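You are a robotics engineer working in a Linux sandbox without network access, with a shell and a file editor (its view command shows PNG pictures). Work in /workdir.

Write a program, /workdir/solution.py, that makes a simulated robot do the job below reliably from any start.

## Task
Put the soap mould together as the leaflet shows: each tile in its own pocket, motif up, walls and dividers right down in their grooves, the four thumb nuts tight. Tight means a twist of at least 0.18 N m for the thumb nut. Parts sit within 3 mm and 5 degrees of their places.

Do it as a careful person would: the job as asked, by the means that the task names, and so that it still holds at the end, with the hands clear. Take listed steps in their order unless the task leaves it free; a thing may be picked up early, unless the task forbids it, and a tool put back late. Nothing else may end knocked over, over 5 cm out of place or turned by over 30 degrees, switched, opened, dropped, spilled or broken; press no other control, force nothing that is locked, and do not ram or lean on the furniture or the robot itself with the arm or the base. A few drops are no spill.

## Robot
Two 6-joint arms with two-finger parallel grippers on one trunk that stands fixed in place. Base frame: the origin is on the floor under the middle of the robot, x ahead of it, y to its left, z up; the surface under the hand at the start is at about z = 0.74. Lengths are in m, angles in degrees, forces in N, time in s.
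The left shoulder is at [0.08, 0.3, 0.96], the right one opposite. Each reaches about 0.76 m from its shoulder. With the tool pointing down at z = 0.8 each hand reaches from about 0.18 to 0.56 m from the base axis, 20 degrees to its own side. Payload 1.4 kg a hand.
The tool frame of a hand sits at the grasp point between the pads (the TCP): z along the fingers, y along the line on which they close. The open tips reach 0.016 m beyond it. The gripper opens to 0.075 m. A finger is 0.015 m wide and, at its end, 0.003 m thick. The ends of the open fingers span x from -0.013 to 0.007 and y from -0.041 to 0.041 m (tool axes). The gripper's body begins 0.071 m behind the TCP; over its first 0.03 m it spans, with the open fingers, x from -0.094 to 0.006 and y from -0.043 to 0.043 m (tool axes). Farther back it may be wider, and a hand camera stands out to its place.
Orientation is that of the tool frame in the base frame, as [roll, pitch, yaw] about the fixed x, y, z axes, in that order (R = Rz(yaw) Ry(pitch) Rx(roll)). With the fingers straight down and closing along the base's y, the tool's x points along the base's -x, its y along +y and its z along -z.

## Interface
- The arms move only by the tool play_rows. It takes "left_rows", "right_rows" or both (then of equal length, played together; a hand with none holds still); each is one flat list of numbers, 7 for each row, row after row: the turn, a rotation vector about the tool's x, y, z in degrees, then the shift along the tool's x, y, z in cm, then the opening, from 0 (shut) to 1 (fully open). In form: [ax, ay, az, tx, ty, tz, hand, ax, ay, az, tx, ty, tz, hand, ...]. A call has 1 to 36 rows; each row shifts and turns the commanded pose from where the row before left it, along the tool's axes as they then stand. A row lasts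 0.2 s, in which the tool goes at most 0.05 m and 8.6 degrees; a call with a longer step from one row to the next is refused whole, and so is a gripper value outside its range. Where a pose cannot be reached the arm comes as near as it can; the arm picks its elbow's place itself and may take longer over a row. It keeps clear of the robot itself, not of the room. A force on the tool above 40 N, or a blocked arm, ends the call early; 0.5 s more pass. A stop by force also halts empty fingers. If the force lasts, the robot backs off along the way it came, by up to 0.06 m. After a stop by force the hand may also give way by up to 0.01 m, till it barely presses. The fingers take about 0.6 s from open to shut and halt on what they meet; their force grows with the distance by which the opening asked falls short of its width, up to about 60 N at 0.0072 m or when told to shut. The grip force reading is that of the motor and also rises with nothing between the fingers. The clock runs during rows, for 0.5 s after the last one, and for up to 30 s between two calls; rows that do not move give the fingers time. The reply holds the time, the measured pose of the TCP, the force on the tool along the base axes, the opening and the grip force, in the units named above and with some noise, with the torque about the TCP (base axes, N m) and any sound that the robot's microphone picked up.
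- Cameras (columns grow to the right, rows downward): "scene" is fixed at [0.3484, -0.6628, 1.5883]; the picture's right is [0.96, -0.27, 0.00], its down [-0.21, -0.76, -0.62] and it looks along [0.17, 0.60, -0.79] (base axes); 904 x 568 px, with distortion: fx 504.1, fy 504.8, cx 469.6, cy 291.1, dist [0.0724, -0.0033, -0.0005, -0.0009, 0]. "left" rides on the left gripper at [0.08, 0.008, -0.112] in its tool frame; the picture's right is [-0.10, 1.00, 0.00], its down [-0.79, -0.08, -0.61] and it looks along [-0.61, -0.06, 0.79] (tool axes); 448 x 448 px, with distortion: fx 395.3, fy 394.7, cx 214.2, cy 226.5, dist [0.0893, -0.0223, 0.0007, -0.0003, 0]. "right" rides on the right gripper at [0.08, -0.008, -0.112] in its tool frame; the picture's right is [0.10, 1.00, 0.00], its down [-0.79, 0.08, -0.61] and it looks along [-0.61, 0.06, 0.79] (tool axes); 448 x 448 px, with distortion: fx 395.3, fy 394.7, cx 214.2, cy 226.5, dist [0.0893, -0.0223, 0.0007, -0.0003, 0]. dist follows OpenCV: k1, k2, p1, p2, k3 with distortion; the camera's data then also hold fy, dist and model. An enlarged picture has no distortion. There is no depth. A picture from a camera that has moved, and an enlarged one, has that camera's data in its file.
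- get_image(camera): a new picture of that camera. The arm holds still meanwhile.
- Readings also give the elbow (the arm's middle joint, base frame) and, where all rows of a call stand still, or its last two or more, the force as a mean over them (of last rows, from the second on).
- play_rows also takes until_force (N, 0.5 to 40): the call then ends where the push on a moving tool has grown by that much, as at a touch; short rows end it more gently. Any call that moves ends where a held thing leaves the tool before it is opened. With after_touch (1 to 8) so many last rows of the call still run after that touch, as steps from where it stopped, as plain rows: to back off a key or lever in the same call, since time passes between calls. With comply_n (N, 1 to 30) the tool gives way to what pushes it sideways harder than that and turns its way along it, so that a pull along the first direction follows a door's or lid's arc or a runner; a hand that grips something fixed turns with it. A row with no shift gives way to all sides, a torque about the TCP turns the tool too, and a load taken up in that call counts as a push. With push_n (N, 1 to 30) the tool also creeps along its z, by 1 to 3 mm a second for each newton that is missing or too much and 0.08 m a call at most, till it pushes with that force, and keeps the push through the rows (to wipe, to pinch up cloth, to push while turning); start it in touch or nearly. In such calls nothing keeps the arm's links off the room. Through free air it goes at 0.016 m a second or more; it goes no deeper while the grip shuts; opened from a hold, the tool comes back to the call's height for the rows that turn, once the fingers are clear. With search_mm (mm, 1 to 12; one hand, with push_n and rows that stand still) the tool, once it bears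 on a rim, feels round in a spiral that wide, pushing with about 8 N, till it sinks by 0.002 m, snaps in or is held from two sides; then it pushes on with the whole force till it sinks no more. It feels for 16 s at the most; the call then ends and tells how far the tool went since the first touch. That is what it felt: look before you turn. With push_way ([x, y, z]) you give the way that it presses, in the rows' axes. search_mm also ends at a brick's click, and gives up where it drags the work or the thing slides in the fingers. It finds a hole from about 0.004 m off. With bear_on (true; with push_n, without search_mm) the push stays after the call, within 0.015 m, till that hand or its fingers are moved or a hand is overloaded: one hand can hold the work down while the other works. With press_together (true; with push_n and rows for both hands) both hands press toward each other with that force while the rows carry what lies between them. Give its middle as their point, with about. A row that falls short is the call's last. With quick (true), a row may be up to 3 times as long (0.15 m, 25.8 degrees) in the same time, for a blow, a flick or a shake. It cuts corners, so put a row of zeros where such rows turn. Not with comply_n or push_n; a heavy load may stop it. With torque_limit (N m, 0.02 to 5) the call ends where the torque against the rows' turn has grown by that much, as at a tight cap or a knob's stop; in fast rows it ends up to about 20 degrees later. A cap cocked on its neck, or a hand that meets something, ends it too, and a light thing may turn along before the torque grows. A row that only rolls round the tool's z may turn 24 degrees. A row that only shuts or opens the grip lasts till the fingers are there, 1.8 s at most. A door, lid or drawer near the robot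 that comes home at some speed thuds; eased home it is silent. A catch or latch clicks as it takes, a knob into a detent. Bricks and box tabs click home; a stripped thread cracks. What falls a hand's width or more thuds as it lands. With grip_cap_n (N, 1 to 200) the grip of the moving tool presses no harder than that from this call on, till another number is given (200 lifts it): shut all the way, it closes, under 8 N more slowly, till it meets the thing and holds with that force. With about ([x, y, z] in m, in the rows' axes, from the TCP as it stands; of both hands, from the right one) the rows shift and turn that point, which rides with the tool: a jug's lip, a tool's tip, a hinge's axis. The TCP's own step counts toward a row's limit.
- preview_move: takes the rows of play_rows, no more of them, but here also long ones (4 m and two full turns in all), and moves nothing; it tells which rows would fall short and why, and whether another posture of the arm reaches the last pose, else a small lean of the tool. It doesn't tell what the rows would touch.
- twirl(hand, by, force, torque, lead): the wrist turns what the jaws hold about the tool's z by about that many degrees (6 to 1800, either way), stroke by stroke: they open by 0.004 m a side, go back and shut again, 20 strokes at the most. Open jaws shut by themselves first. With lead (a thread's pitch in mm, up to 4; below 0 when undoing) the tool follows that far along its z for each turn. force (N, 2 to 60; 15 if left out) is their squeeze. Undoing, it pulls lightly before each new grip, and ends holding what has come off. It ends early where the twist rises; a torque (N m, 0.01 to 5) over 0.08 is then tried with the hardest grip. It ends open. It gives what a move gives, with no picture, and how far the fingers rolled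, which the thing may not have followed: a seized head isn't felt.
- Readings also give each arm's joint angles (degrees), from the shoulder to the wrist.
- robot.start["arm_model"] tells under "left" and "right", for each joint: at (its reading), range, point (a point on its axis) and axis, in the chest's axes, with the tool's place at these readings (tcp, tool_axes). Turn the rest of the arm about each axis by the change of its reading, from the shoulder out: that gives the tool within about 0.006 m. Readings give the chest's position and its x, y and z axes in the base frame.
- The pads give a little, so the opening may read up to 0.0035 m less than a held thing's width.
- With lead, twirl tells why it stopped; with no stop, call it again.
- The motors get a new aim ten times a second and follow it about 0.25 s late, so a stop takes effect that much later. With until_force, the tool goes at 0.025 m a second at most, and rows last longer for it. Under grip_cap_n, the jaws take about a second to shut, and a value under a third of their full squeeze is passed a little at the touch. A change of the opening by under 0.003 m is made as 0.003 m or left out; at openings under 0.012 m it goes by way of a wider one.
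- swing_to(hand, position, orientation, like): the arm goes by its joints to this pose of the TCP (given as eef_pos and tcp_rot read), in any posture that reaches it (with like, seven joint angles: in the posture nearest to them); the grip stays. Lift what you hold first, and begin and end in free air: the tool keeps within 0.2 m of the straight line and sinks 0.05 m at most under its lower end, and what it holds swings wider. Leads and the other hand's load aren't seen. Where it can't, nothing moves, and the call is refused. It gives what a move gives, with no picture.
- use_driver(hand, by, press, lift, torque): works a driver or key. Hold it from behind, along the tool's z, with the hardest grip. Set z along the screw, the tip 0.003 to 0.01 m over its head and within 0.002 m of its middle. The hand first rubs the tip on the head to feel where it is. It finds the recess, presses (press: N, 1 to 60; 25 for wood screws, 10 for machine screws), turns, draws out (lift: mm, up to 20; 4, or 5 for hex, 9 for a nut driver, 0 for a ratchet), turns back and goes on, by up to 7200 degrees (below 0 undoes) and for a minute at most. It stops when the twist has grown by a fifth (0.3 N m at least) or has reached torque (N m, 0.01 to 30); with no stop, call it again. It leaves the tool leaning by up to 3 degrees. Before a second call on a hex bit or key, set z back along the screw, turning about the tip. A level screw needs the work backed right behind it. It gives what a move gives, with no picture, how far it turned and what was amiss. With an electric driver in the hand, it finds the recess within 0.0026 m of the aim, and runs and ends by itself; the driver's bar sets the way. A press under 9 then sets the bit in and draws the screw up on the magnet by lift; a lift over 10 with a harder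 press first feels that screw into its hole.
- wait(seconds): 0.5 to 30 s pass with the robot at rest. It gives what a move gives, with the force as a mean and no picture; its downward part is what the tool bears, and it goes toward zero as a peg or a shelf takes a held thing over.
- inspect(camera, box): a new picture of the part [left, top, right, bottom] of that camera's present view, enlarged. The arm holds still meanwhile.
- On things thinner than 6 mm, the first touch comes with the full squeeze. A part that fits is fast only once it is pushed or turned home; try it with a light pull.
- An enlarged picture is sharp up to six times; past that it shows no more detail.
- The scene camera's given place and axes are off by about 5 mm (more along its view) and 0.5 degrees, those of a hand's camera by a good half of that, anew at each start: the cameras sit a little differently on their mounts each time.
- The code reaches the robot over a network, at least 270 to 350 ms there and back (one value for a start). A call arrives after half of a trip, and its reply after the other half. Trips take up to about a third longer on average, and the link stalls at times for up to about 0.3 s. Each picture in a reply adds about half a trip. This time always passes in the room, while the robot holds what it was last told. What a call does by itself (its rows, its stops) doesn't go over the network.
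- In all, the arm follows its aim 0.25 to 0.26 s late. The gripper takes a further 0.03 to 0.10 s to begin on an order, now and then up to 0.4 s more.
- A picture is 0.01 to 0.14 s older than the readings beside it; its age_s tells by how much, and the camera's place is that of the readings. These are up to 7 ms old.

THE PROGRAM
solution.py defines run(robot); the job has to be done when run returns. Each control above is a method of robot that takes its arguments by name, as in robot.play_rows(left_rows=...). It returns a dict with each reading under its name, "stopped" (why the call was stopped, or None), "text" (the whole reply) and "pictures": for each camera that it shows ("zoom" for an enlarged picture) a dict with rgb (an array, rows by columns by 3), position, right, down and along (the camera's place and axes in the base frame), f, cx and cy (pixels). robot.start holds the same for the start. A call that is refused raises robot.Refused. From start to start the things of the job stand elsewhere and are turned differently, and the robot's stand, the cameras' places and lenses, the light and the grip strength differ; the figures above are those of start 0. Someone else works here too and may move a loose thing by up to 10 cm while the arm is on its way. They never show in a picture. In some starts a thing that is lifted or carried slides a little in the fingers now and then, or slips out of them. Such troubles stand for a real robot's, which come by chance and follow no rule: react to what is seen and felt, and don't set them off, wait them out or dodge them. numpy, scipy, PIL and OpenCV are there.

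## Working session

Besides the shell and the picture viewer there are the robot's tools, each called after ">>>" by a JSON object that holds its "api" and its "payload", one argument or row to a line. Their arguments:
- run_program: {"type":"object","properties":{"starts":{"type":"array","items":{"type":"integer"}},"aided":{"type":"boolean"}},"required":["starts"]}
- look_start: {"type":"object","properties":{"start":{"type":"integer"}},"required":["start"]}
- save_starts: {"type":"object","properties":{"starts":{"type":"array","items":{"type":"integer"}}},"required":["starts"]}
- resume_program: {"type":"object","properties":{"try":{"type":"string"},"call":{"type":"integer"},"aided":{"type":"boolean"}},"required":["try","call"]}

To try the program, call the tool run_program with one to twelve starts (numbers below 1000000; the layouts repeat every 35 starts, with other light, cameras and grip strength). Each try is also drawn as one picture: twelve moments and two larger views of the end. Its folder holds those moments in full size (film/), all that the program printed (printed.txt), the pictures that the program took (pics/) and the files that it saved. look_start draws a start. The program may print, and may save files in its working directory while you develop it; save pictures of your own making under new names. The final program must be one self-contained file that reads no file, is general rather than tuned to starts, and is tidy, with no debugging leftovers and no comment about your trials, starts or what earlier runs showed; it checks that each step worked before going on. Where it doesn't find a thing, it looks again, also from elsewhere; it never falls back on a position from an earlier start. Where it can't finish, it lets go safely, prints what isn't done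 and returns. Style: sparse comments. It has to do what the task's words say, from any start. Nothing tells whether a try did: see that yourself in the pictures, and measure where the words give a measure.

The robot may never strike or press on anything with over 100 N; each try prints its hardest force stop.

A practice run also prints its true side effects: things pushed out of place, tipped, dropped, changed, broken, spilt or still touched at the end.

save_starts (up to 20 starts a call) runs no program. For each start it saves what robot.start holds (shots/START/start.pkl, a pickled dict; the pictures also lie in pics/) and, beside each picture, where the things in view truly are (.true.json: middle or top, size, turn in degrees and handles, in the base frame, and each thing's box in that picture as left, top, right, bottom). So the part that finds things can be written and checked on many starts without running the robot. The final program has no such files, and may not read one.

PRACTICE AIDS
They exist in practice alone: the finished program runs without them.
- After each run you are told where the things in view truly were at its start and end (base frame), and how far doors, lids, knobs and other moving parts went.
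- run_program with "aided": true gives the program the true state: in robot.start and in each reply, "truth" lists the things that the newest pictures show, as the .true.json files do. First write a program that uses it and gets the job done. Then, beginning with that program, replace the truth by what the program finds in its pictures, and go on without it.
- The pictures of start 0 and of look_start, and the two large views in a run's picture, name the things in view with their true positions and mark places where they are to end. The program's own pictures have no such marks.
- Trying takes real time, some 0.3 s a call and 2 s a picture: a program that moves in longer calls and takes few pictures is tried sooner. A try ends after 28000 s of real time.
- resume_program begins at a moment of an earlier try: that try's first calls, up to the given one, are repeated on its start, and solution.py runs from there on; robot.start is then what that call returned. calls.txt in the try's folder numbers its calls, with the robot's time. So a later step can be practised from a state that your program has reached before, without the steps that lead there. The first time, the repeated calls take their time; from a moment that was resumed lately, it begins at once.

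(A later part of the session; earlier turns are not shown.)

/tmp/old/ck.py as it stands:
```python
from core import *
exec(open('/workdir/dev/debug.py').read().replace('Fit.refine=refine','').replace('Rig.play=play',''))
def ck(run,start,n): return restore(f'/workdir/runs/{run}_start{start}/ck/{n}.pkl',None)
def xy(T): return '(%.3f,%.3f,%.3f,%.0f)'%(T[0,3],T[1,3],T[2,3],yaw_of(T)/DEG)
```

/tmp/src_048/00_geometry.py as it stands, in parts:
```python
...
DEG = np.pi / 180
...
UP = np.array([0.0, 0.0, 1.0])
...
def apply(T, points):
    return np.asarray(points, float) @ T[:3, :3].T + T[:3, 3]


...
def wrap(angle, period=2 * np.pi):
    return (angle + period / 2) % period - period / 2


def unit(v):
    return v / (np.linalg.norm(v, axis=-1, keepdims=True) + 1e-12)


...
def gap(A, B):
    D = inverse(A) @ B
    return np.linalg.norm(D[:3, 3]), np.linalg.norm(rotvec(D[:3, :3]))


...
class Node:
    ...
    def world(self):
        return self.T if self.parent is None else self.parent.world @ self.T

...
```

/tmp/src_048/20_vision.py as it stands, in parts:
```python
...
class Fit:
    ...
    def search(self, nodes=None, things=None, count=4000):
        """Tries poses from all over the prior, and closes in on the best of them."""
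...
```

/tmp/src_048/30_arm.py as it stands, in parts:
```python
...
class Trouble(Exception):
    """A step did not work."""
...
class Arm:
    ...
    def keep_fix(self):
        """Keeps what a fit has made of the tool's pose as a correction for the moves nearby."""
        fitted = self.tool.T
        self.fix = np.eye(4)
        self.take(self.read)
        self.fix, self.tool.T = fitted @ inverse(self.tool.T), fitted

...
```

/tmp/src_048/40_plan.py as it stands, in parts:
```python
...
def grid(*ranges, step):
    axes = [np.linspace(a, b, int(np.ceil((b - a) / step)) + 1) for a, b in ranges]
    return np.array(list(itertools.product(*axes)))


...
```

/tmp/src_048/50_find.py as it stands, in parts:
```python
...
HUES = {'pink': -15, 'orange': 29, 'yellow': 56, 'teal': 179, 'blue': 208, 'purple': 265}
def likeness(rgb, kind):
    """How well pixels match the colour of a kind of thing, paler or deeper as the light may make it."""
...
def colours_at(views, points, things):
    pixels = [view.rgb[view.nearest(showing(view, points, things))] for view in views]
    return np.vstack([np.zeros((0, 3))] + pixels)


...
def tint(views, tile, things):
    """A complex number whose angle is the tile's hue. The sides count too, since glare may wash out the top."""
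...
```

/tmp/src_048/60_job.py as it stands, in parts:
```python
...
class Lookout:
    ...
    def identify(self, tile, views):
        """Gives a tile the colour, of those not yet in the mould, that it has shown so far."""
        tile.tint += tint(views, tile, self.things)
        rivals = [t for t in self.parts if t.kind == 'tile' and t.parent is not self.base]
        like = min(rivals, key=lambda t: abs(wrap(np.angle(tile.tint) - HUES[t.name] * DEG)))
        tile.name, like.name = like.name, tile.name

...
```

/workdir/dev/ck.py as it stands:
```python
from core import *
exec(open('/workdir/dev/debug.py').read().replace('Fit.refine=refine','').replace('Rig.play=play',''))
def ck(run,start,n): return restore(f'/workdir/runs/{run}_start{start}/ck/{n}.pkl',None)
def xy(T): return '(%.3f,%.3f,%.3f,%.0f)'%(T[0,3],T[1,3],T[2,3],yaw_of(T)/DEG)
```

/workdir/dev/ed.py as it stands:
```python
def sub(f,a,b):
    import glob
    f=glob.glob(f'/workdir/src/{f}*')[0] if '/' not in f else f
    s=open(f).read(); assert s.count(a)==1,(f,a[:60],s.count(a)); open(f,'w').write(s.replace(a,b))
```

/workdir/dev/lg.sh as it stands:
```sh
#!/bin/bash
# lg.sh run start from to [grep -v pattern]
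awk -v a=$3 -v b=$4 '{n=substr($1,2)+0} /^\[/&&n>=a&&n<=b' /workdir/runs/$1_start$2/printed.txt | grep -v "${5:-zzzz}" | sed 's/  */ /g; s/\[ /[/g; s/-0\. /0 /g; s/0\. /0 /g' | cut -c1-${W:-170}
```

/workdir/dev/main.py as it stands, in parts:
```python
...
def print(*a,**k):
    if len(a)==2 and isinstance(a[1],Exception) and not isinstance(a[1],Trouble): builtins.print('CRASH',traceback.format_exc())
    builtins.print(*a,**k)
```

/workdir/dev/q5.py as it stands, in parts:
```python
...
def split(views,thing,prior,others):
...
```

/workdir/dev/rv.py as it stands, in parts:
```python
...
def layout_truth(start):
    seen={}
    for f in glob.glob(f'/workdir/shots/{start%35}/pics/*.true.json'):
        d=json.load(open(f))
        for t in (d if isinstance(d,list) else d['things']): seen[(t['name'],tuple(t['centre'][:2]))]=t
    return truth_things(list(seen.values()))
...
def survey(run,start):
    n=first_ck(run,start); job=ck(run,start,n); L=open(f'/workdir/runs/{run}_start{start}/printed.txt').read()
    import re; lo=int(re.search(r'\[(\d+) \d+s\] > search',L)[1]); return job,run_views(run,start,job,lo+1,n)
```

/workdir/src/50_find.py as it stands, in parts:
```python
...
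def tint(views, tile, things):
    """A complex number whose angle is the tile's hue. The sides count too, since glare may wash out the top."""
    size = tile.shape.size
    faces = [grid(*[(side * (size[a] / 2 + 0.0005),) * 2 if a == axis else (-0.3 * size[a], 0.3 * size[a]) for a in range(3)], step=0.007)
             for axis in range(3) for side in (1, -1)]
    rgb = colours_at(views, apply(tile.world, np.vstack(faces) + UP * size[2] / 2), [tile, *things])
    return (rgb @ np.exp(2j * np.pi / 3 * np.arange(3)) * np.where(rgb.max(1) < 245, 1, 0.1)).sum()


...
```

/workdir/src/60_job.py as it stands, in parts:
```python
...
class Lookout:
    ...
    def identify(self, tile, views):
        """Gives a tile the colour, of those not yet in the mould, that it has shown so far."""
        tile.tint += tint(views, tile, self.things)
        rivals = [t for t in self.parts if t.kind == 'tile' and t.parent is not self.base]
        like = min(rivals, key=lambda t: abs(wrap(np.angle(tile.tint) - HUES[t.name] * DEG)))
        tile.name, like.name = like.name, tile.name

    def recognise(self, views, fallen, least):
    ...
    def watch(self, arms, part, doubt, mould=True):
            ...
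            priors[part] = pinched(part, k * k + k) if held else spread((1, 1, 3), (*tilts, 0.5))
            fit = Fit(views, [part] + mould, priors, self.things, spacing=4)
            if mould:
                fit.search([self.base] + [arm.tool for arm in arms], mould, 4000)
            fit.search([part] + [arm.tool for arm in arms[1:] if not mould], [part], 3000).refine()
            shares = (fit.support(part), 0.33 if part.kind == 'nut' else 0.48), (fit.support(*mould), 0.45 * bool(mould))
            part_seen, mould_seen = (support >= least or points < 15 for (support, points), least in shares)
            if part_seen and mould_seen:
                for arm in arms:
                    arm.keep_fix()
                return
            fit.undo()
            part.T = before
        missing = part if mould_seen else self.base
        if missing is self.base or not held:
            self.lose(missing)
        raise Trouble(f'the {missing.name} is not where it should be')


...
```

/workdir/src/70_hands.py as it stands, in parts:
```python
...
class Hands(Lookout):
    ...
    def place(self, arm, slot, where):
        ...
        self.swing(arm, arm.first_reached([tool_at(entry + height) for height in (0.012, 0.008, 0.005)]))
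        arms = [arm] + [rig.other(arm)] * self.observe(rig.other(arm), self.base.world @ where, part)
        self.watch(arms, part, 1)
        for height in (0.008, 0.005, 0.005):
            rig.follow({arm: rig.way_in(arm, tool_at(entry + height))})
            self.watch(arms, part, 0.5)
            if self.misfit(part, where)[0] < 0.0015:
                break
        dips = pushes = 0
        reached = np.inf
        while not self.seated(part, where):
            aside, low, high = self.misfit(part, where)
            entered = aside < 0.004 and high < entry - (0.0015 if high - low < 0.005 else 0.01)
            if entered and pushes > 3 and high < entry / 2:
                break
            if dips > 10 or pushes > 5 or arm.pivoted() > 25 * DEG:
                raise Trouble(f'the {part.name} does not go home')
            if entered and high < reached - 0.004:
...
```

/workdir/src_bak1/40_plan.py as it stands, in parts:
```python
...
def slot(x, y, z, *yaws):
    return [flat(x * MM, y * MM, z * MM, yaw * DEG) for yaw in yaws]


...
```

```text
                                                                                                                                                                                                                                                                                                                                                                                                                                                                                                                                                                                                                                                                                                                                                                                                                                                                                                                                                                                                                                                                                                                                                                                                                                                                                                                                                                               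                                                                                                                                                                                                                                                                                                                                                                                                                                                                                                                                                                                                                                                                                                                                                                                                     .

start 158: the program ran to its end; ended at 2150 s after 1074 calls; force stops 0; side effects: none; picture: runs/048_start158/film.png
truly, at the start (base frame, m): mould base middle [0.541, 0.032, 0.786], turned -88.0 degrees; pink motif tile middle [0.663, -0.319, 0.747], turned -179.0 degrees; yellow motif tile middle [0.387, -0.419, 0.747], turned -126.0 degrees; teal motif tile middle [0.575, -0.187, 0.747], turned -169.0 degrees; purple motif tile middle [0.424, -0.177, 0.747], turned -107.0 degrees; orange motif tile middle [0.518, -0.363, 0.747], turned -70.0 degrees; blue motif tile middle [0.407, -0.28, 0.747], turned -136.0 degrees; long wall middle [0.383, 0.374, 0.765], turned 89.0 degrees; end wall middle [0.484, 0.307, 0.765], turned 92.0 degrees; cross divider middle [0.642, 0.367, 0.771], turned -78.0 degrees; clamp bar middle [0.546, -0.467, 0.745], turned -170.0 degrees; long wall middle [0.435, 0.366, 0.765], turned 88.0 degrees; end wall middle [0.545, 0.31, 0.765], turned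 -86.0 degrees; cross divider middle [0.681, 0.375, 0.771], turned -78.0 degrees; clamp bar middle [0.723, -0.026, 0.745], turned -68.0 degrees; long divider middle [0.603, 0.359, 0.771], turned -78.0 degrees
truly, at the end (base frame, m): mould base middle [0.442, 0.032, 0.786], turned -90.0 degrees; pink motif tile middle [0.48, 0.089, 0.762], turned -90.0 degrees; yellow motif tile middle [0.48, 0.032, 0.762], turned -90.0 degrees; teal motif tile middle [0.481, -0.025, 0.762], turned -90.0 degrees; purple motif tile middle [0.403, 0.089, 0.762], turned -90.0 degrees; orange motif tile middle [0.403, 0.033, 0.762], turned -90.0 degrees; blue motif tile middle [0.403, -0.025, 0.762], turned -90.0 degrees; long wall middle [0.525, 0.032, 0.785], turned 90.0 degrees; end wall middle [0.442, 0.122, 0.785], turned -180.0 degrees; cross divider middle [0.442, 0.004, 0.785], turned 0.0 degrees; clamp bar middle [0.441, -0.073, 0.815], turned -180.0 degrees; long wall middle [0.358, 0.032, 0.785], turned -90.0 degrees; end wall middle [0.442, -0.057, 0.785], turned 0.0 degrees; cross divider middle [0.442, 0.061, 0.785], turned 0.0 degrees; clamp bar middle [0.441, 0.135, 0.815], turned 0.0 degrees; long divider middle [0.442, 0.033, 0.785], turned -90.0 degrees
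ew by the amount asked; the commanded pose is now the measured one
[1070 2864s] TEXT ["right joints allow a turn about the tool's z of: [10.0, -230.0]", 'stopped in row 8 (right hand): the torque grew by the amount asked; the commanded pose is now the measured one']
[1070 2864s]   twist True 0.45 [-0.02, 0.23, 0.01] w 23.7 58.9
The mould is put together.
[1074 2872s] END 19 done; MB 261 cpu 187
                                                                                                                                                                                                                                                                                                                                                                                                                                                                                                                                                                                                                                                                                                                                                                                                                                                                                                                                                                                                                                                                                                                                                                                                                                                                                                                                                                                                                                                                                                                                                                                                                                                                                                                                                                                                                                                                                                                                                                                                                                                                                  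                                                                                                  .

start 159: the program ran to its end; ended at 2506 s after 1327 calls; force stops 0; side effects: none; picture: runs/048_start159/film.png
truly, at the start (base frame, m): mould base middle [0.688, -0.014, 0.786], turned 94.0 degrees; pink motif tile middle [0.564, -0.371, 0.747], turned -91.0 degrees; yellow motif tile middle [0.405, -0.466, 0.747], turned 58.0 degrees; teal motif tile middle [0.56, -0.248, 0.747], turned -47.0 degrees; purple motif tile middle [0.409, -0.231, 0.747], turned 90.0 degrees; blue motif tile middle [0.465, -0.379, 0.747], turned -95.0 degrees; long wall middle [0.379, 0.347, 0.765], turned 81.0 degrees; end wall middle [0.497, 0.22, 0.765], turned 96.0 degrees; cross divider middle [0.634, 0.262, 0.771], turned -72.0 degrees; clamp bar middle [0.485, -0.058, 0.745], turned 104.0 degrees; long wall middle [0.446, 0.255, 0.765], turned 87.0 degrees; end wall middle [0.539, 0.264, 0.765], turned -89.0 degrees; cross divider middle [0.672, 0.274, 0.771], turned -72.0 degrees; clamp bar middle [0.778, -0.381, 0.745], turned -127.0 degrees; long divider middle [0.596, 0.249, 0.771], turned -72.0 degrees; thumb nut middle [0.466, 0.087, 0.747], turned 19.0 degrees
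truly, at the end (base frame, m): mould base middle [0.451, -0.027, 0.786], turned 94.0 degrees; pink motif tile middle [0.416, -0.087, 0.762], turned -86.0 degrees; yellow motif tile middle [0.413, -0.03, 0.762], turned 94.0 degrees; purple motif tile middle [0.494, -0.081, 0.762], turned 94.0 degrees; orange motif tile middle [0.49, -0.024, 0.762], turned 94.0 degrees; long wall middle [0.535, -0.021, 0.785], turned 94.0 degrees; end wall middle [0.445, 0.062, 0.785], turned -176.0 degrees; cross divider middle [0.454, -0.056, 0.785], turned 4.0 degrees; clamp bar middle [0.458, -0.13, 0.815], turned 4.0 degrees; long wall middle [0.368, -0.033, 0.785], turned -86.0 degrees; end wall middle [0.458, -0.116, 0.785], turned 4.0 degrees; cross divider middle [0.45, 0.001, 0.785], turned 4.0 degrees; clamp bar middle [0.444, 0.077, 0.815], turned -176.0 degrees; long divider middle [0.452, -0.027, 0.785], turned -86.0 degrees; thumb nut middle [0.542, -0.124, 0.827], turned -115.0 degrees; thumb nut middle [0.36, 0.071, 0.827], turned 117.0 degrees
-0.15, 0.21, 0.01] w 23.8 55.2
[1318 3439s]  fit follow_nut 0.68/738 base 0.90/114 [0.1 0.3 0.  0.  0.  0.1] [-0.1 -0.  -0.3  0.  -0.   0. ]
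[1321 3453s]   twist True 0.45 [-0.1, -0.04, 0.07] w 23.6 54.8
[1322 3461s]   twist True 0.45 [-0.31, 0.09, 0.12] w 23.6 55.3
[1323 3470s]   twist True 0.45 [0.07, -0.24, 0.45] w 23.6 54.8
The mould is put together.
[1327 3477s] END 19 done; MB 251 cpu 234
                                                                                                                                                                                                                                                                                                                                                                                                                                                                                                                                                                                                                                                                                                                                                                                                                                                                                                                                                                                                                                                                                                                                                                                                                                                                                                                                                                                                                                                                                                                                                                                                                                                                                                                                                                                                                                                                                                                                                                                                                                                                                                                                                                                    .

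start 162: the program ran to its end; ended at 1937 s after 1038 calls; force stops 0; side effects: none; picture: runs/048_start162/film.png
truly, at the start (base frame, m): mould base middle [0.506, 0.093, 0.786], turned -105.0 degrees; pink motif tile middle [0.433, -0.232, 0.747], turned -173.0 degrees; yellow motif tile middle [0.29, -0.414, 0.747], turned -84.0 degrees; teal motif tile middle [0.416, -0.121, 0.747], turned -100.0 degrees; purple motif tile middle [0.297, -0.17, 0.747], turned -69.0 degrees; blue motif tile middle [0.297, -0.326, 0.747], turned 125.0 degrees; long wall middle [0.281, 0.377, 0.765], turned -101.0 degrees; end wall middle [0.402, 0.395, 0.765], turned 86.0 degrees; cross divider middle [0.53, 0.371, 0.771], turned -88.0 degrees; clamp bar middle [0.517, -0.257, 0.745], turned -94.0 degrees; long wall middle [0.345, 0.386, 0.765], turned 91.0 degrees; end wall middle [0.436, 0.362, 0.765], turned -91.0 degrees; cross divider middle [0.57, 0.372, 0.771], turned -88.0 degrees; clamp bar middle [0.644, -0.25, 0.745], turned -75.0 degrees; long divider middle [0.49, 0.369, 0.771], turned -88.0 degrees; thumb nut middle [0.285, 0.158, 0.747], turned -48.0 degrees
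truly, at the end (base frame, m): mould base middle [0.44, -0.001, 0.786], turned -88.0 degrees; pink motif tile middle [0.476, 0.058, 0.762], turned 92.0 degrees; yellow motif tile middle [0.478, 0.0, 0.762], turned -89.0 degrees; teal motif tile middle [0.479, -0.057, 0.762], turned -88.0 degrees; purple motif tile middle [0.4, 0.055, 0.762], turned -88.0 degrees; orange motif tile middle [0.402, -0.001, 0.762], turned -88.0 degrees; blue motif tile middle [0.402, -0.059, 0.762], turned 92.0 degrees; long wall middle [0.523, 0.001, 0.785], turned 92.0 degrees; end wall middle [0.442, -0.09, 0.785], turned 2.0 degrees; cross divider middle [0.439, 0.028, 0.785], turned -179.0 degrees; clamp bar middle [0.441, -0.106, 0.815], turned -178.0 degrees; long wall middle [0.356, -0.003, 0.785], turned -89.0 degrees; end wall middle [0.437, 0.088, 0.785], turned -178.0 degrees; cross divider middle [0.441, -0.029, 0.785], turned -179.0 degrees; clamp bar middle [0.437, 0.102, 0.815], turned 2.0 degrees; long divider middle [0.44, -0.001, 0.785], turned 92.0 degrees
8, 0.14, 0.05] w 23.5 53.3
[1028 2807s]   twist True 0.45 [-0.34, 0.21, 0.02] w 23.5 52.9
[1029 2816s]   twist True 0.45 [0.1, -0.03, 0.18] w 23.5 53.7
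[1032 2822s]  fit follow_nut 0.63/465 base 0.25/23 [ 0.3 -0.   0.   0.   0.   0. ] [-0.  -0.  -0.1  0.  -0.  -0. ]
[1034 2836s]   twist True 0.45 [0.05, -0.04, 0.38] w 23.5 53.0
The mould is put together.
[1038 2843s] END 19 done; MB 260 cpu 160
                                                                                                                                                                                                                                                                                                                                                                                                                                                                                                                                                                                                                                                                                                                                                                                                                                                                                                                                                                                                                                                                                                                                                                                                                                                                                                                                                                                                                                                                                                                                                                                                                                                                                                                                                                                                                                                                                                                                                                                                                                                                                                                                                                                    .

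start 163: the program ran to its end; ended at 2077 s after 1083 calls; force stops 0; side effects: none; picture: runs/048_start163/film.png
truly, at the start (base frame, m): mould base middle [0.454, -0.108, 0.786], turned 94.0 degrees; pink motif tile middle [0.433, -0.422, 0.747], turned -73.0 degrees; yellow motif tile middle [0.25, -0.58, 0.747], turned -139.0 degrees; teal motif tile middle [0.346, -0.321, 0.747], turned -72.0 degrees; purple motif tile middle [0.25, -0.357, 0.747], turned -105.0 degrees; orange motif tile middle [0.381, -0.515, 0.747], turned -171.0 degrees; blue motif tile middle [0.289, -0.464, 0.747], turned -70.0 degrees; long wall middle [0.23, 0.172, 0.765], turned -86.0 degrees; end wall middle [0.341, 0.154, 0.765], turned 92.0 degrees; cross divider middle [0.495, 0.193, 0.771], turned -120.0 degrees; clamp bar middle [0.615, -0.347, 0.745], turned 0.0 degrees; long wall middle [0.291, 0.207, 0.765], turned 96.0 degrees; end wall middle [0.383, 0.144, 0.765], turned -90.0 degrees; cross divider middle [0.53, 0.173, 0.771], turned -120.0 degrees; clamp bar middle [0.693, -0.471, 0.745], turned -137.0 degrees; long divider middle [0.461, 0.213, 0.771], turned -120.0 degrees
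truly, at the end (base frame, m): mould base middle [0.398, -0.081, 0.786], turned 86.0 degrees; pink motif tile middle [0.356, -0.135, 0.762], turned -94.0 degrees; yellow motif tile middle [0.36, -0.078, 0.762], turned -94.0 degrees; teal motif tile middle [0.363, -0.021, 0.762], turned -94.0 degrees; purple motif tile middle [0.432, -0.141, 0.762], turned -94.0 degrees; orange motif tile middle [0.437, -0.084, 0.762], turned -94.0 degrees; blue motif tile middle [0.44, -0.027, 0.762], turned 86.0 degrees; long wall middle [0.482, -0.087, 0.785], turned 86.0 degrees; end wall middle [0.405, 0.008, 0.785], turned 176.0 degrees; cross divider middle [0.397, -0.109, 0.785], turned 176.0 degrees; clamp bar middle [0.407, 0.023, 0.815], turned -4.0 degrees; long wall middle [0.315, -0.075, 0.785], turned -94.0 degrees; end wall middle [0.392, -0.17, 0.785], turned -4.0 degrees; cross divider middle [0.401, -0.053, 0.785], turned 176.0 degrees; clamp bar middle [0.392, -0.184, 0.815], turned 176.0 degrees; long divider middle [0.399, -0.082, 0.785], turned 86.0 degrees
 0.12, 0.05] w 24.1 49.9
[1072 2780s]   twist True 0.45 [-0.13, -0.32, 0.06] w 24.1 50.4
[1075 2787s]  fit follow_nut 0.72/506 base 0.00/0 [ 0.6 -1.8  0.   0.   0.   0.2] [ 0.7  0.   1.6 -0.2  0.   0.1]
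[1078 2801s]   twist True 0.45 [-0.03, -0.08, 0.07] w 23.5 50.2
[1079 2814s]   twist True 0.45 [0.12, -0.22, 0.49] w 23.5 50.4
The mould is put together.
[1083 2822s] END 19 done; MB 257 cpu 165
                                                                                                                                                                                                                                                                                                                                                                                                                                                                                                                                                                                                                                                                                                                                                                                                                                                                                                                                                                                                                                                                                                                                                                                                                                                                                                                                                                                                                                                                                                                                                                                                                                                                                                                                                                                                                                                                                                                                                                                                                                                                                                                                                                                    .

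start 165: the program ran to its end; ended at 2281 s after 1125 calls; force stops 0; side effects: none; picture: runs/048_start165/film.png
truly, at the start (base frame, m): mould base middle [0.533, -0.073, 0.786], turned -96.0 degrees; pink motif tile middle [0.472, -0.372, 0.747], turned 82.0 degrees; yellow motif tile middle [0.383, -0.471, 0.747], turned -92.0 degrees; teal motif tile middle [0.525, -0.283, 0.747], turned 83.0 degrees; purple motif tile middle [0.437, -0.259, 0.747], turned -90.0 degrees; orange motif tile middle [0.505, -0.544, 0.747], turned -13.0 degrees; blue motif tile middle [0.373, -0.364, 0.747], turned 92.0 degrees; long wall middle [0.368, 0.226, 0.765], turned 95.0 degrees; end wall middle [0.49, 0.229, 0.765], turned 98.0 degrees; cross divider middle [0.681, 0.194, 0.771], turned -109.0 degrees; clamp bar middle [0.768, -0.127, 0.745], turned 101.0 degrees; long wall middle [0.436, 0.264, 0.765], turned 93.0 degrees; end wall middle [0.567, 0.199, 0.765], turned -103.0 degrees; cross divider middle [0.718, 0.181, 0.771], turned -109.0 degrees; clamp bar middle [0.711, -0.325, 0.745], turned 179.0 degrees; long divider middle [0.643, 0.207, 0.771], turned -109.0 degrees
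truly, at the end (base frame, m): mould base middle [0.436, -0.056, 0.786], turned -91.0 degrees; pink motif tile middle [0.398, -0.055, 0.762], turned 89.0 degrees; yellow motif tile middle [0.475, -0.056, 0.762], turned -91.0 degrees; teal motif tile middle [0.474, -0.113, 0.762], turned 89.0 degrees; purple motif tile middle [0.398, 0.002, 0.762], turned -91.0 degrees; orange motif tile middle [0.475, 0.001, 0.762], turned 89.0 degrees; blue motif tile middle [0.396, -0.113, 0.762], turned 89.0 degrees; long wall middle [0.353, -0.055, 0.785], turned -91.0 degrees; end wall middle [0.435, -0.145, 0.785], turned -1.0 degrees; cross divider middle [0.437, -0.085, 0.785], turned 180.0 degrees; clamp bar middle [0.436, -0.16, 0.815], turned 0.0 degrees; long wall middle [0.52, -0.057, 0.785], turned 89.0 degrees; end wall middle [0.437, 0.033, 0.785], turned 180.0 degrees; cross divider middle [0.437, -0.027, 0.785], turned 180.0 degrees; clamp bar middle [0.438, 0.047, 0.815], turned 179.0 degrees; long divider middle [0.437, -0.056, 0.785], turned 89.0 degrees
.   0.   0. ]
[1117 3126s]   twist True 0.45 [0.09, -0.08, 0.06] w 24.4 53.2
[1118 3134s]   twist True 0.45 [-0.03, 0.05, 0.04] w 24.4 52.6
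[1119 3143s]   twist True 0.45 [-0.22, -0.08, 0.03] w 24.4 53.8
[1120 3151s]   twist True 0.45 [-0.25, 0.07, 0.24] w 24.4 52.5
[1121 3160s]   twist True 0.45 [0.06, -0.18, 0.38] w 23.2 53.0
The mould is put together.
[1125 3168s] END 19 done; MB 253 cpu 219
                                                                                                                                                                                                                                                                                                                                                                                                                                                                                                                                                                                                                                                                                                                                                                                                                                                                                                                                                                                                                                                                                                                                                                                                                                                                                                                                                                                                                                                                                                                                                                                                                                                                                                                                                                                                                                                                                                                                                                                                                                                                                                                                                                                    .
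```

```bash
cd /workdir
for s in 152 153 155 156 157 158 159 162 163 165; do echo "== $s: $(grep -a '^Trouble\|CRASH' runs/048_start$s/printed.txt | sed 's/Trouble: //' | uniq -c | tr -s ' ' | tr '\n' ';' | cut -c1-900)"; done
grep -a "found\|> pick\|> place\|> lose" runs/048_start165/printed.txt | grep -a "pink\|orange" | cut -c1-330
```

```text
== 152:  1 the purple slipped out of the fingers; 1 the end wall does not go home; 1 the left arm cannot reach there; 1 the rack is not where it was; 1 the left arm cannot reach there; 1 the nut is not on its stud;
== 153:  1 the rack is not where it was; 1 the bar is not where it was; 1 the nut slipped out of the fingers; 1 the nut is nowhere to be seen; 1 the nut is not where it seemed to be; 8 no hand can bring the nut to its place;
== 155:  1 the blue is not where it was; 1 the long wall slipped out of the fingers; 1 the end wall slipped out of the fingers; 1 the cross divider is not where it was; 1 the nut is not where it should be; 1 the nut slipped out of the fingers;
== 156:  1 the nut is not where it was; 1 the purple slipped out of the fingers; 1 the cross divider is not where it was; 2 the bar slipped out of the fingers;
== 157:  1 the rack is not where it was;
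== 158:  1 the bar is not where it was;
== 159:  2 the long wall does not go home; 1 the rack is not where it was; 1 the hand does not get down to the cross divider; 1 the nut is not where it should be;
== 162:  1 the blue slipped out of the fingers; 1 the left arm cannot reach there;
== 163: 
== 165:  1 the blue slipped out of the fingers; 1 the rack is not where it was; 1 the cross divider is not where it was; 1 the rack is not where it was; 1 the base is not where it should be; 2 the base is not where it was;
[57 113s]   found rack(0.674,0.198,0.740,-109) long divider(0.637,0.211,0.746,-109) cross divider(0.674,0.198,0.746,-109) cross divider(0.712,0.185,0.746,-109) purple(0.434,-0.255,0.740,1) blue(0.370,-0.361,0.740,-177) teal(0.521,-0.279,0.740,173) pink(0.504,-0.541,0.740,-103) yellow(0.381,-0.468,0.740,179) orange(0.467,-0.368,0
[164 290s] > pick right orange(0.468,-0.368,0.740,173) cost 1.6 lean 0 tilt 5 at 1 open 68
[174 301s] > place right slot orange (0.000,-0.038,0.015,-90)
[188 326s] > pick right pink(0.503,-0.540,0.740,-103) cost 3.0 lean 0 tilt 25 at -6 open 68
[196 338s] > place right slot pink (-0.057,0.038,0.015,90)
[690 1338s]   found base(0.407,-0.048,0.740,-104) purple(0.383,0.016,0.755,-14) blue(0.356,-0.095,0.755,166) teal(0.431,-0.113,0.755,166) pink(0.458,-0.002,0.755,-14) yellow(0.444,-0.057,0.755,166) orange(0.369,-0.039,0.755,166) long wall(0.487,-0.068,0.760,76) long wall(0.326,-0.029,0.760,-104) end wall(0.427,0.038,0.760,166) e
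[723 1419s]   found base(0.407,-0.046,0.740,-103) purple(0.383,0.018,0.755,-13) blue(0.357,-0.093,0.755,167) teal(0.432,-0.111,0.755,167) pink(0.458,0.000,0.755,-13) yellow(0.445,-0.055,0.755,167) orange(0.370,-0.037,0.755,167) long wall(0.489,-0.066,0.760,77) long wall(0.326,-0.028,0.760,-103) end wall(0.427,0.040,0.760,167) en
[737 1455s]   found base(0.407,-0.049,0.740,-103) purple(0.383,0.015,0.755,-13) blue(0.357,-0.096,0.755,167) teal(0.432,-0.114,0.755,167) pink(0.458,-0.003,0.755,-13) yellow(0.445,-0.058,0.755,167) orange(0.370,-0.040,0.755,167) long wall(0.488,-0.069,0.760,77) long wall(0.326,-0.031,0.760,-103) end wall(0.427,0.037,0.760,167) e
```

```bash
cd /workdir && W=200 bash dev/lg.sh 048 153 0 1300 "TEXT\|fit \|twist\|misfit\|play" | grep -n "" | awk -F: '$1>0' | cut -d: -f2- | grep -a -i "nut\|!!\|found" | head -70
```

```text
[76 174s] found rack(0.628,0.238,0.740,-85) long divider(0.589,0.234,0.746,-85) cross divider(0.629,0.238,0.746,-85) cross divider(0.668,0.241,0.746,-85) pink(0.456,-0.346,0.740,-157) purple(0.386,-0.
[91 194s] > pick left nut(0.310,0.033,0.740,0) cost 0.0 lean 0 tilt 5 at -0 open 42
[107 215s] > pick right nut(0.359,-0.055,0.740,-0) cost 0.0 lean 0 tilt 5 at -0 open 42
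[123 235s] > pick left nut(0.367,0.027,0.740,-0) cost 0.0 lean 0 tilt 5 at -0 open 42
[479 874s] !! in slide the rack is not where it was
[486 903s] found rack(0.513,0.220,0.740,-100) long divider(0.475,0.227,0.746,-100) cross divider(0.514,0.220,0.746,-100) cross divider(0.553,0.213,0.746,-100) LOST []
[638 1226s] !! in slide the bar is not where it was
[645 1241s] found bar(0.543,-0.283,0.740,117) LOST []
[677 1305s] > pick right nut(0.313,-0.151,0.740,0) cost 0.3 lean 0 tilt 5 at 1 open 42
[686 1316s] !! in pick the nut slipped out of the fingers
[686 1316s] > lose nut(0.312,-0.149,0.770,0)
[740 1443s] found LOST ['nut']
[740 1443s] > pick left nut(0.459,0.385,0.740,48) cost 0.0 lean 0 tilt 5 at -0 open 42
[747 1453s] > place left slot nut (-0.104,0.084,0.086,0)
[761 1482s] > tighten slot nut
[815 1800s] > pick right nut(0.431,-0.195,0.740,-20) cost 2.3 lean 0 tilt 35 at -4 open 42
[825 1810s] > place right slot nut (0.104,0.084,0.086,0)
[848 1858s] > tighten slot nut
[947 2290s] > pick left nut(0.548,0.367,0.740,27) cost 0.2 lean 0 tilt 5 at -0 open 42
[960 2300s] > place left slot nut (-0.104,-0.084,0.086,-60)
[980 2348s] > tighten slot nut
[1099 2745s] found LOST ['nut']
[1161 2869s] found nut(0.845,-0.199,0.745,91) LOST []
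[1161 2869s] > scrutinise nut(0.845,-0.199,0.745,91)
[1161 2869s] > lose nut(0.853,-0.199,0.740,91)
[1161 2869s] !! in scrutinise the nut is not where it seemed to be
[1209 2976s] found nut(0.431,0.039,0.780,-177) LOST []
[1209 2976s] > scrutinise nut(0.431,0.039,0.780,-177)
[1219 2999s] > bring nut(0.426,0.045,0.772,94) slot nut
[1219 2999s] > draw_near nut(0.426,0.045,0.772,94)
[1219 3002s] > stand_up nut(0.426,0.045,0.772,94)
[1219 3006s] > bring nut(0.426,0.045,0.772,94) slot nut
[1219 3006s] > draw_near nut(0.426,0.045,0.772,94)
[1219 3008s] > stand_up nut(0.426,0.045,0.772,94)
[1219 3012s] > bring nut(0.426,0.045,0.772,94) slot nut
[1219 3012s] > draw_near nut(0.426,0.045,0.772,94)
[1219 3015s] > stand_up nut(0.426,0.045,0.772,94)
[1219 3019s] > bring nut(0.426,0.045,0.772,94) slot nut
[1219 3019s] > draw_near nut(0.426,0.045,0.772,94)
[1219 3022s] > stand_up nut(0.426,0.045,0.772,94)
[1219 3026s] > bring nut(0.426,0.045,0.772,94) slot nut
[1219 3026s] > draw_near nut(0.426,0.045,0.772,94)
[1219 3028s] > stand_up nut(0.426,0.045,0.772,94)
[1219 3032s] > bring nut(0.426,0.045,0.772,94) slot nut
[1219 3032s] > draw_near nut(0.426,0.045,0.772,94)
[1219 3035s] > stand_up nut(0.426,0.045,0.772,94)
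[1219 3039s] > bring nut(0.426,0.045,0.772,94) slot nut
[1219 3039s] > draw_near nut(0.426,0.045,0.772,94)
[1219 3042s] > stand_up nut(0.426,0.045,0.772,94)
[1219 3046s] > bring nut(0.426,0.045,0.772,94) slot nut
[1219 3046s] > draw_near nut(0.426,0.045,0.772,94)
[1219 3048s] > stand_up nut(0.426,0.045,0.772,94)
```

```bash
cd /workdir && W=200 bash dev/lg.sh 048 153 676 690; sed -n 677,690p runs/048_start153/calls.txt; cat dev/near.py | head -30; ls runs/048_start153/ck | sort -n | tr '\n' ' '; ls runs/048_start153/fits | grep "^06[78]"
```

```text
[677 1305s] fit watch 0.77/998 base 0.80/78 [0.3 0.6 0 0 0 0.1] [-0.6 -0.3 -0.3 0 -0.1 0 ] [-0.5 0.2 0 -0.1 0 0 ]
[677 1305s] misfit [0.2 0.4 -0.6 1. 0.3 0.3] xy 1.0 z -1.4..0.2
[677 1305s] > return_rack
[677 1305s] > pick right nut(0.313,-0.151,0.740,0) cost 0.3 lean 0 tilt 5 at 1 open 42
[680 1311s] fit sight 0.60/258 base 0.57/52 [-0.2 -0.4 0 0 0 -1.3]|nut 0.82/63 [-1.9 1.2 0 0 0 -0.2] [-0.3 0.2 1.9 -0.2 -0.1 -0.1]
[686 1316s] STOPPED play_rows stopped in row 3 (right hand): the held thing left the tool; the commanded pose is now the measured one
[686 1316s] TEXT ["right joints allow a turn about the tool's z of: [30.0, -210.0]", 'stopped in row 3 (right hand): the held thing left the tool; the commanded pose is now the measured one']
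[686 1316s] !! in pick the nut slipped out of the fingers
[686 1316s] > recover
[686 1316s] > lose nut(0.312,-0.149,0.770,0)
[687 1317s] TEXT ["right joints allow a turn about the tool's z of: [30.0, -210.0]", 'heard: thud, thud, thud']
[687 1317s] > search
677 1228.4 s get_image
678 1233.2 s play_rows
679 1237.0 s play_rows
680 1237.3 s get_image
681 1238.7 s play_rows
682 1239.7 s play_rows
683 1240.9 s play_rows
684 1242.0 s play_rows
685 1243.6 s play_rows
686 1245.2 s play_rows
687 1246.7 s play_rows
688 1253.2 s play_rows
689 1253.5 s get_image
690 1255.7 s play_rows
# near.py run start x y z from to [n] : crops of the hand pictures around a point (from/to = call numbers)
import sys,glob,json,cv2,numpy as np,os
sys.path.insert(0,'/workdir/dev'); from sheet import sheet
run,start=sys.argv[1:3]; p=np.array(list(map(float,sys.argv[3:6]))); a,b=map(int,sys.argv[6:8]); n=int(sys.argv[8]) if len(sys.argv)>8 else 8
R=float(os.environ.get('R',0.05)); out=[]; d=f'/workdir/runs/{run}_start{start}/'
calls=[int(l.split()[0]) for l in open(d+'calls.txt') if 'get_image' in l or 'inspect' in l]
files=sorted(glob.glob(d+'pics/*.json'),key=lambda f:int(f.split('/')[-1].split('_')[0]))[3:]
for k,f in zip(calls[len(calls)-len(files):] if len(files)<len(calls) else calls,files):
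    if not a<=k<=b: continue
    j=json.load(open(f)); d=p-np.array(j['position']); z=d@j['along']
    if z<0.05: continue
    u,v=j['cx']+j['f']*(d@j['right'])/z,j['cy']+j['f']*(d@j['down'])/z
    if 40<u<408 and 40<v<330: out.append((z,k,f,u,v,j['f']*R/z))
ims=[]
for z,k,f,u,v,r in sorted(sorted(out)[:n],key=lambda o:o[1]):
    i=cv2.getRectSubPix(cv2.imread(f[:-5]+'.png'),(int(2*r),int(2*r)),(u,v)); i=cv2.resize(i,(300,300),interpolation=cv2.INTER_CUBIC); cv2.putText(i,str(k)+f[:-5].split('_')[-1][0],(4,14),0,.45,(0,255,255)); ims.append(i)
sheet(ims,'/workdir/pics/s.png',4,300)
76.pkl 149.pkl 159.pkl 186.pkl 200.pkl 221.pkl 229.pkl 243.pkl 251.pkl 274.pkl 282.pkl 299.pkl 309.pkl 330.pkl 341.pkl 364.pkl 375.pkl 401.pkl 412.pkl 439.pkl 450.pkl 471.pkl 486.pkl 497.pkl 517.pkl 529.pkl 553.pkl 564.pkl 591.pkl 608.pkl 625.pkl 645.pkl 656.pkl 677.pkl 740.pkl 747.pkl 761.pkl 815.pkl 825.pkl 848.pkl 947.pkl 960.pkl 980.pkl 1038.pkl 1099.pkl 1161.pkl 1209.pkl 1219.pkl 0670_watch.jpg
0673_watch.jpg
0677_watch.jpg
0680_sight.jpg
```

```bash
cd /workdir/dev && cat > q23.py <<'E'
from rv import *
import re
for run,s in [('048',x) for x in (165,152,153,155,156,157,158,159,162,163)]+[('042',x) for x in (106,107,109,112,114,115,116,99,76,110)]:
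    job,V=survey(run,s); truth=layout_truth(s); out=[]
    cks=sorted(int(f.split('/')[-1][:-4]) for f in glob.glob(f'/workdir/runs/{run}_start{s}/ck/*.pkl'))
    late=ck(run,s,[c for c in cks if c>450][0]) if cks[-1]>450 else None
    for i,t in enumerate(job.parts):
        if t.kind=='tile' and t in job.things:
            U=sorted([u for u in truth if u.kind=='tile'],key=lambda u:gap(u.world,t.world)[0]); true=U[0].name if gap(U[0].world,t.world)[0]<0.045 else '?'
            out.append((true,'%s%s %.0f/%.0f'%(true[:3],'' if true==t.name else '!',np.angle(t.tint)/DEG,np.angle(late.parts[i].tint)/DEG if late else 0)))
    print(s,' | '.join(o for _,o in sorted(out)),flush=True)
E
timeout 550 python q23.py; grep -n "HUES" ../src/*.py | cut -c1-160
```

```text
165 blu -164/-159 | ora! 30/29 | pin! 36/15 | pur -103/-101 | tea 175/177 | yel 51/56
152 ?! 57/55 | blu -151/-149 | ora 29/27 | pin -22/-21 | pur -101/-99 | tea -179/-179
153 blu -156/-154 | ora 33/27 | pin -17/-18 | pur -95/-96 | tea -179/-179 | yel 60/56
155 blu -150/-153 | ora 28/27 | pin -4/-6 | pur -91/-92 | tea 176/175 | yel 53/51
156 blu -157/-147 | ora 23/22 | pin -13/-10 | pur -98/-93 | tea 179/179 | yel 51/49
157 ?! -151/-147 | ora 33/30 | pin -12/-17 | pur -99/-99 | tea 179/180 | yel 66/62
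158 blu -154/-150 | ora 29/27 | pin -12/-12 | pur -95/-95 | tea 179/179 | yel 57/54
159 blu -144/-144 | ora 25/21 | pin -8/-9 | pur -86/-87 | tea 177/178 | yel 51/50
162 blu -149/-149 | ora 26/25 | pin -19/-18 | pur -100/-93 | tea -178/-178 | yel 64/60
163 blu -150/-146 | ora 29/25 | pin -8/-11 | pur -87/-90 | tea 177/178 | yel 53/52
106 blu -152/-149 | ora 31/28 | pin -33/-31 | pur -105/-104 | tea 180/-177 | yel 59/58
107 blu -153/0 | ora 25/0 | pin -5/0 | pur -86/0 | tea 179/0 | yel 55/0
109 blu -151/-148 | ora 26/24 | pin -3/-3 | pur -89/-87 | tea 176/177 | yel 57/55
112 blu -153/-147 | ora 28/27 | pin -11/-12 | pur -92/-93 | tea 179/179 | yel 59/54
114 blu -151/-150 | ora 25/24 | pin -11/-12 | pur -94/-95 | tea 179/179 | yel 57/54
115 blu -149/-149 | ora 27/26 | pin -11/-12 | pur -89/-89 | tea 179/180 | yel 51/51
116 blu -149/-149 | ora 24/23 | pin -8/-10 | pur -92/-91 | tea 177/178 | yel 56/53
99 blu -164/-158 | ora 31/27 | pin -31/-28 | pur -108/-108 | tea -178/-178 | yel 69/64
76 blu -151/-149 | ora 30/26 | pin -39/-34 | pur -121/-105 | tea -177/-176 | yel 58/55
110 blu -154/-149 | ora 30/28 | pin -11/-11 | pur -93/-89 | tea 177/178 | yel 52/51
../src/50_find.py:9:HUES = {'pink': -15, 'orange': 29, 'yellow': 56, 'teal': 179, 'blue': 208, 'purple': 265}
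../src/60_job.py:167:        like = min(rivals, key=lambda t: abs(wrap(np.angle(tile.tint) - HUES[t.name] * DEG)))
```

```bash
cd /workdir && python dev/near.py 048 165 0.472 -0.372 0.75 34 175 12
```

```text
(no output)
```

View /workdir/pics/s.png

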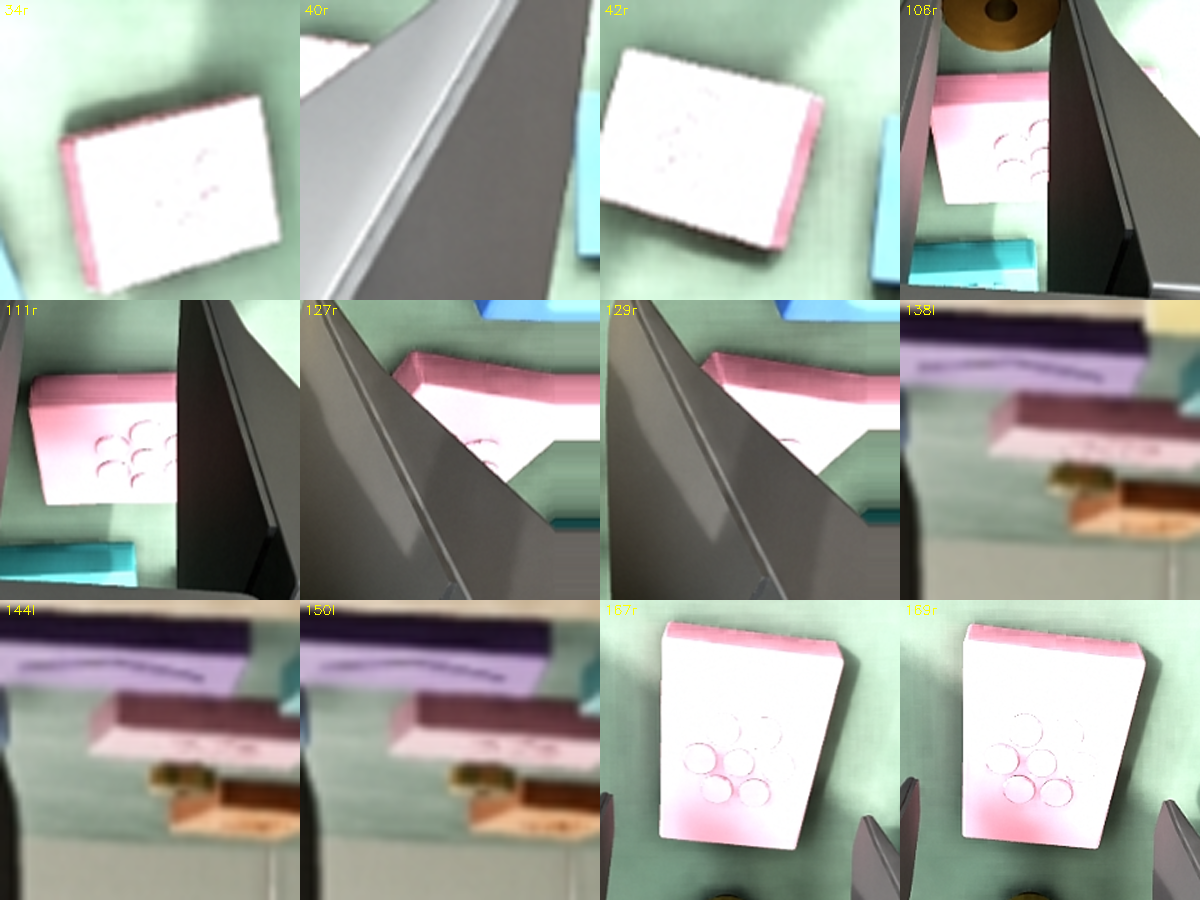

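```bash
cd /workdir && PYTHONPATH=dev python - <<'E'
from ed import sub
sub('50','''    """A complex number whose angle is the tile's hue. The sides count too, since glare may wash out the top."""
    size = tile.shape.size
    faces = [grid(*[(side * (size[a] / 2 + 0.0005),) * 2 if a == axis else (-0.3 * size[a], 0.3 * size[a]) for a in range(3)], step=0.007)
             for axis in range(3) for side in (1, -1)]
    rgb = colours_at(views, apply(tile.world, np.vstack(faces) + UP * size[2] / 2), [tile, *things])
    return (rgb @ np.exp(2j * np.pi / 3 * np.arange(3)) * np.where(rgb.max(1) < 245, 1, 0.1)).sum()
''','''    """The votes of a tile's pixels for each of the hues. The sides count too, since glare may wash out the top."""
    half, rgb = tile.shape.size / 2, [np.zeros((0, 3))]
    for axis, side in itertools.product(range(3), (1, -1)):
        face = grid(*[(side * (h + 0.0005),) * 2 if a == axis else (0.005 - h, h - 0.005) for a, h in enumerate(half)], step=0.007)
        face = apply(tile.world, face + UP * half[2])
        facing = [view for view in views if unit(view.camera.world[:3, 3] - face[0]) @ tile.world[:3, axis] * side > 0.25]
        rgb.append(colours_at(facing, face, things))
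    rgb = np.vstack(rgb)
    chroma = rgb @ np.exp(2j * np.pi / 3 * np.arange(3))
    weight = abs(chroma) * np.where(rgb.max(1) < 245, 1, 0.1) * (1 - likeness(rgb, 'base'))
    return weight @ np.exp(-0.5 * (wrap(np.angle(chroma)[:, None] - np.radians(list(HUES.values()))) / (14 * DEG)) ** 2)
''')
sub('60','''        """Gives a tile the colour, of those not yet in the mould, that it has shown so far."""
        tile.tint += tint(views, tile, self.things)
        rivals = [t for t in self.parts if t.kind == 'tile' and t.parent is not self.base]
        like = min(rivals, key=lambda t: abs(wrap(np.angle(tile.tint) - HUES[t.name] * DEG)))
        tile.name, like.name = like.name, tile.name
''','''        """Shares out the colours that are not yet in the mould among the tiles, by what each has shown so far."""
        tile.tint = tile.tint + tint(views, tile, self.things)
        tiles = [t for t in self.parts if t.kind == 'tile' and t.parent is not self.base]
        names = [t.name for t in tiles]
        votes = np.array([np.ones(len(HUES)) * 30 + t.tint * (t in self.things) for t in tiles])
        shares = (votes / votes.sum(1, keepdims=True))[:, [list(HUES).index(name) for name in names]]
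        for t, column in zip(tiles, linear_sum_assignment(-np.log(shares))[1]):
            t.name = names[column]
''')
sub('60','''                for arm in arms:
                    arm.keep_fix()
                return
''','''                for arm in arms:
                    arm.keep_fix()
                if held and part.kind == 'tile':
                    self.identify(part, views)
                return
''')
sub('70','''        dips = pushes = 0
''','''        if part.name != slot.name:
            raise Trouble(f'the tile in the hand turns out to be {part.name}')
        dips = pushes = 0
''')
E
sed -n 1,22p src/00_geometry.py; grep -n "tint" src/*.py | cut -c1-140
python - <<'E'
import re,glob,numpy as np
for f in sorted(glob.glob('/workdir/runs/04[018]_start*/printed.txt')):
    L=open(f,errors='ignore').read().split('\n')
    for i,l in enumerate(L):
        m=re.search(r'\[(\d+) .*!! in (\w+) the (.*) slipped',l)
        if not m: continue
        lose=next((x for x in L[i:i+6] if '> lose' in x),''); p=re.search(r'\(([-\d.]+),([-\d.]+),([-\d.]+)',lose)
        fo=next((x for x in L[i:] if '  found' in x),''); q=re.search(re.escape(m[3])+r'\(([-\d.]+),([-\d.]+),([-\d.]+)',fo)
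        row=re.search(r'row (\d+)',' '.join(L[i-3:i])); 
        P=np.array(p.groups(),float) if p else None; Q=np.array(q.groups(),float) if q else None
        if m[3]=='nut' or m[3] in('pink','blue','teal','orange','yellow','purple'):
            print(f.split('/')[3],m[1],m[2],m[3],'row',row and row[1],P,Q,'' if Q is None or P is None else 'moved %.0f'%(np.hypot(*(P-Q)[:2])*1e3))
E
```

```text
"""Assembles the soap mould with two soft arms, guided by edge models fitted to the cameras' pictures."""
import functools
import itertools
import math

import cv2
import numpy as np

MM = 0.001
DEG = np.pi / 180
TABLE = 0.74
UP = np.array([0.0, 0.0, 1.0])
RNG = np.random.default_rng(0)


# ---------------------------------------------------------------- poses

def turn(vector):
    return cv2.Rodrigues(np.asarray(vector, float))[0]


def rotvec(R):
src/10_shapes.py:172:        self.tint = self.handled = self.fallen = 0
src/50_find.py:235:def tint(views, tile, things):
src/60_job.py:165:        tile.tint = tile.tint + tint(views, tile, self.things)
src/60_job.py:168:        votes = np.array([np.ones(len(HUES)) * 30 + t.tint * (t in self.things) for t in tiles])
src/60_job.py:197:                    thing.tint = 0
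040_start76 156 put_down nut row 15 [ 0.273 -0.209  0.936] None 
040_start78 123 put_down nut row 7 [ 0.257 -0.097  0.976] [ 0.904 -0.219  0.74 ] moved 658
040_start78 338 put_down orange row 5 [ 0.306 -0.557  0.872] [ 0.278 -0.597  0.74 ] moved 49
040_start84 186 place teal row 6 [ 0.448 -0.021  0.8  ] [ 0.431 -0.095  0.74 ] moved 76
040_start84 204 place blue row 1 [ 0.291 -0.242  0.778] [ 0.294 -0.245  0.74 ] moved 4
040_start84 271 place purple row 1 [ 0.271 -0.162  0.769] [ 0.271 -0.161  0.74 ] moved 1
041_start73 315 place purple row 5 [ 0.441 -0.253  0.784] [ 0.45  -0.292  0.74 ] moved 40
041_start76 157 put_down nut row 6 [ 0.403 -0.227  0.797] [ 0.359 -0.207  0.761] moved 48
041_start76 546 put_down nut row 20 [ 0.342 -0.365  0.777] [ 0.482 -0.301  0.74 ] moved 154
041_start78 911 pick nut row 3 [ 0.229 -0.193  0.768] [ 0.224 -0.242  0.74 ] moved 49
041_start84 113 place orange row 4 [ 0.455 -0.354  0.785] [ 0.437 -0.396  0.74 ] moved 46
041_start96 82 put_down nut row 10 [ 0.497 -0.217  0.768] [ 0.486 -0.194  0.74 ] moved 25
041_start96 138 place yellow row 4 [ 0.446 -0.428  0.846] [ 0.43  -0.435  0.74 ] moved 17
041_start96 295 place purple row 8 [ 0.442 -0.081  0.792] [ 0.44  -0.136  0.757] moved 55
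041_start96 502 put_down nut row 1 [0.476 0.245 0.769] [0.44  0.211 0.74 ] moved 50
048_start152 281 pick purple row 3 [ 0.333 -0.271  0.768] [ 0.333 -0.27   0.74 ] moved 1
048_start153 686 pick nut row 3 [ 0.312 -0.149  0.77 ] None 
048_start155 1133 put_down nut row 8 [0.547 0.156 0.79 ] [0.572 0.149 0.74 ] moved 26
048_start156 325 pick purple row 3 [ 0.292 -0.331  0.769] [ 0.29  -0.325  0.74 ] moved 6
048_start162 230 place blue row 3 [ 0.332 -0.313  0.789] [ 0.307 -0.326  0.74 ] moved 28
048_start165 278 place blue row 7 [ 0.442 -0.247  0.787] [ 0.418 -0.291  0.74 ] moved 50
```

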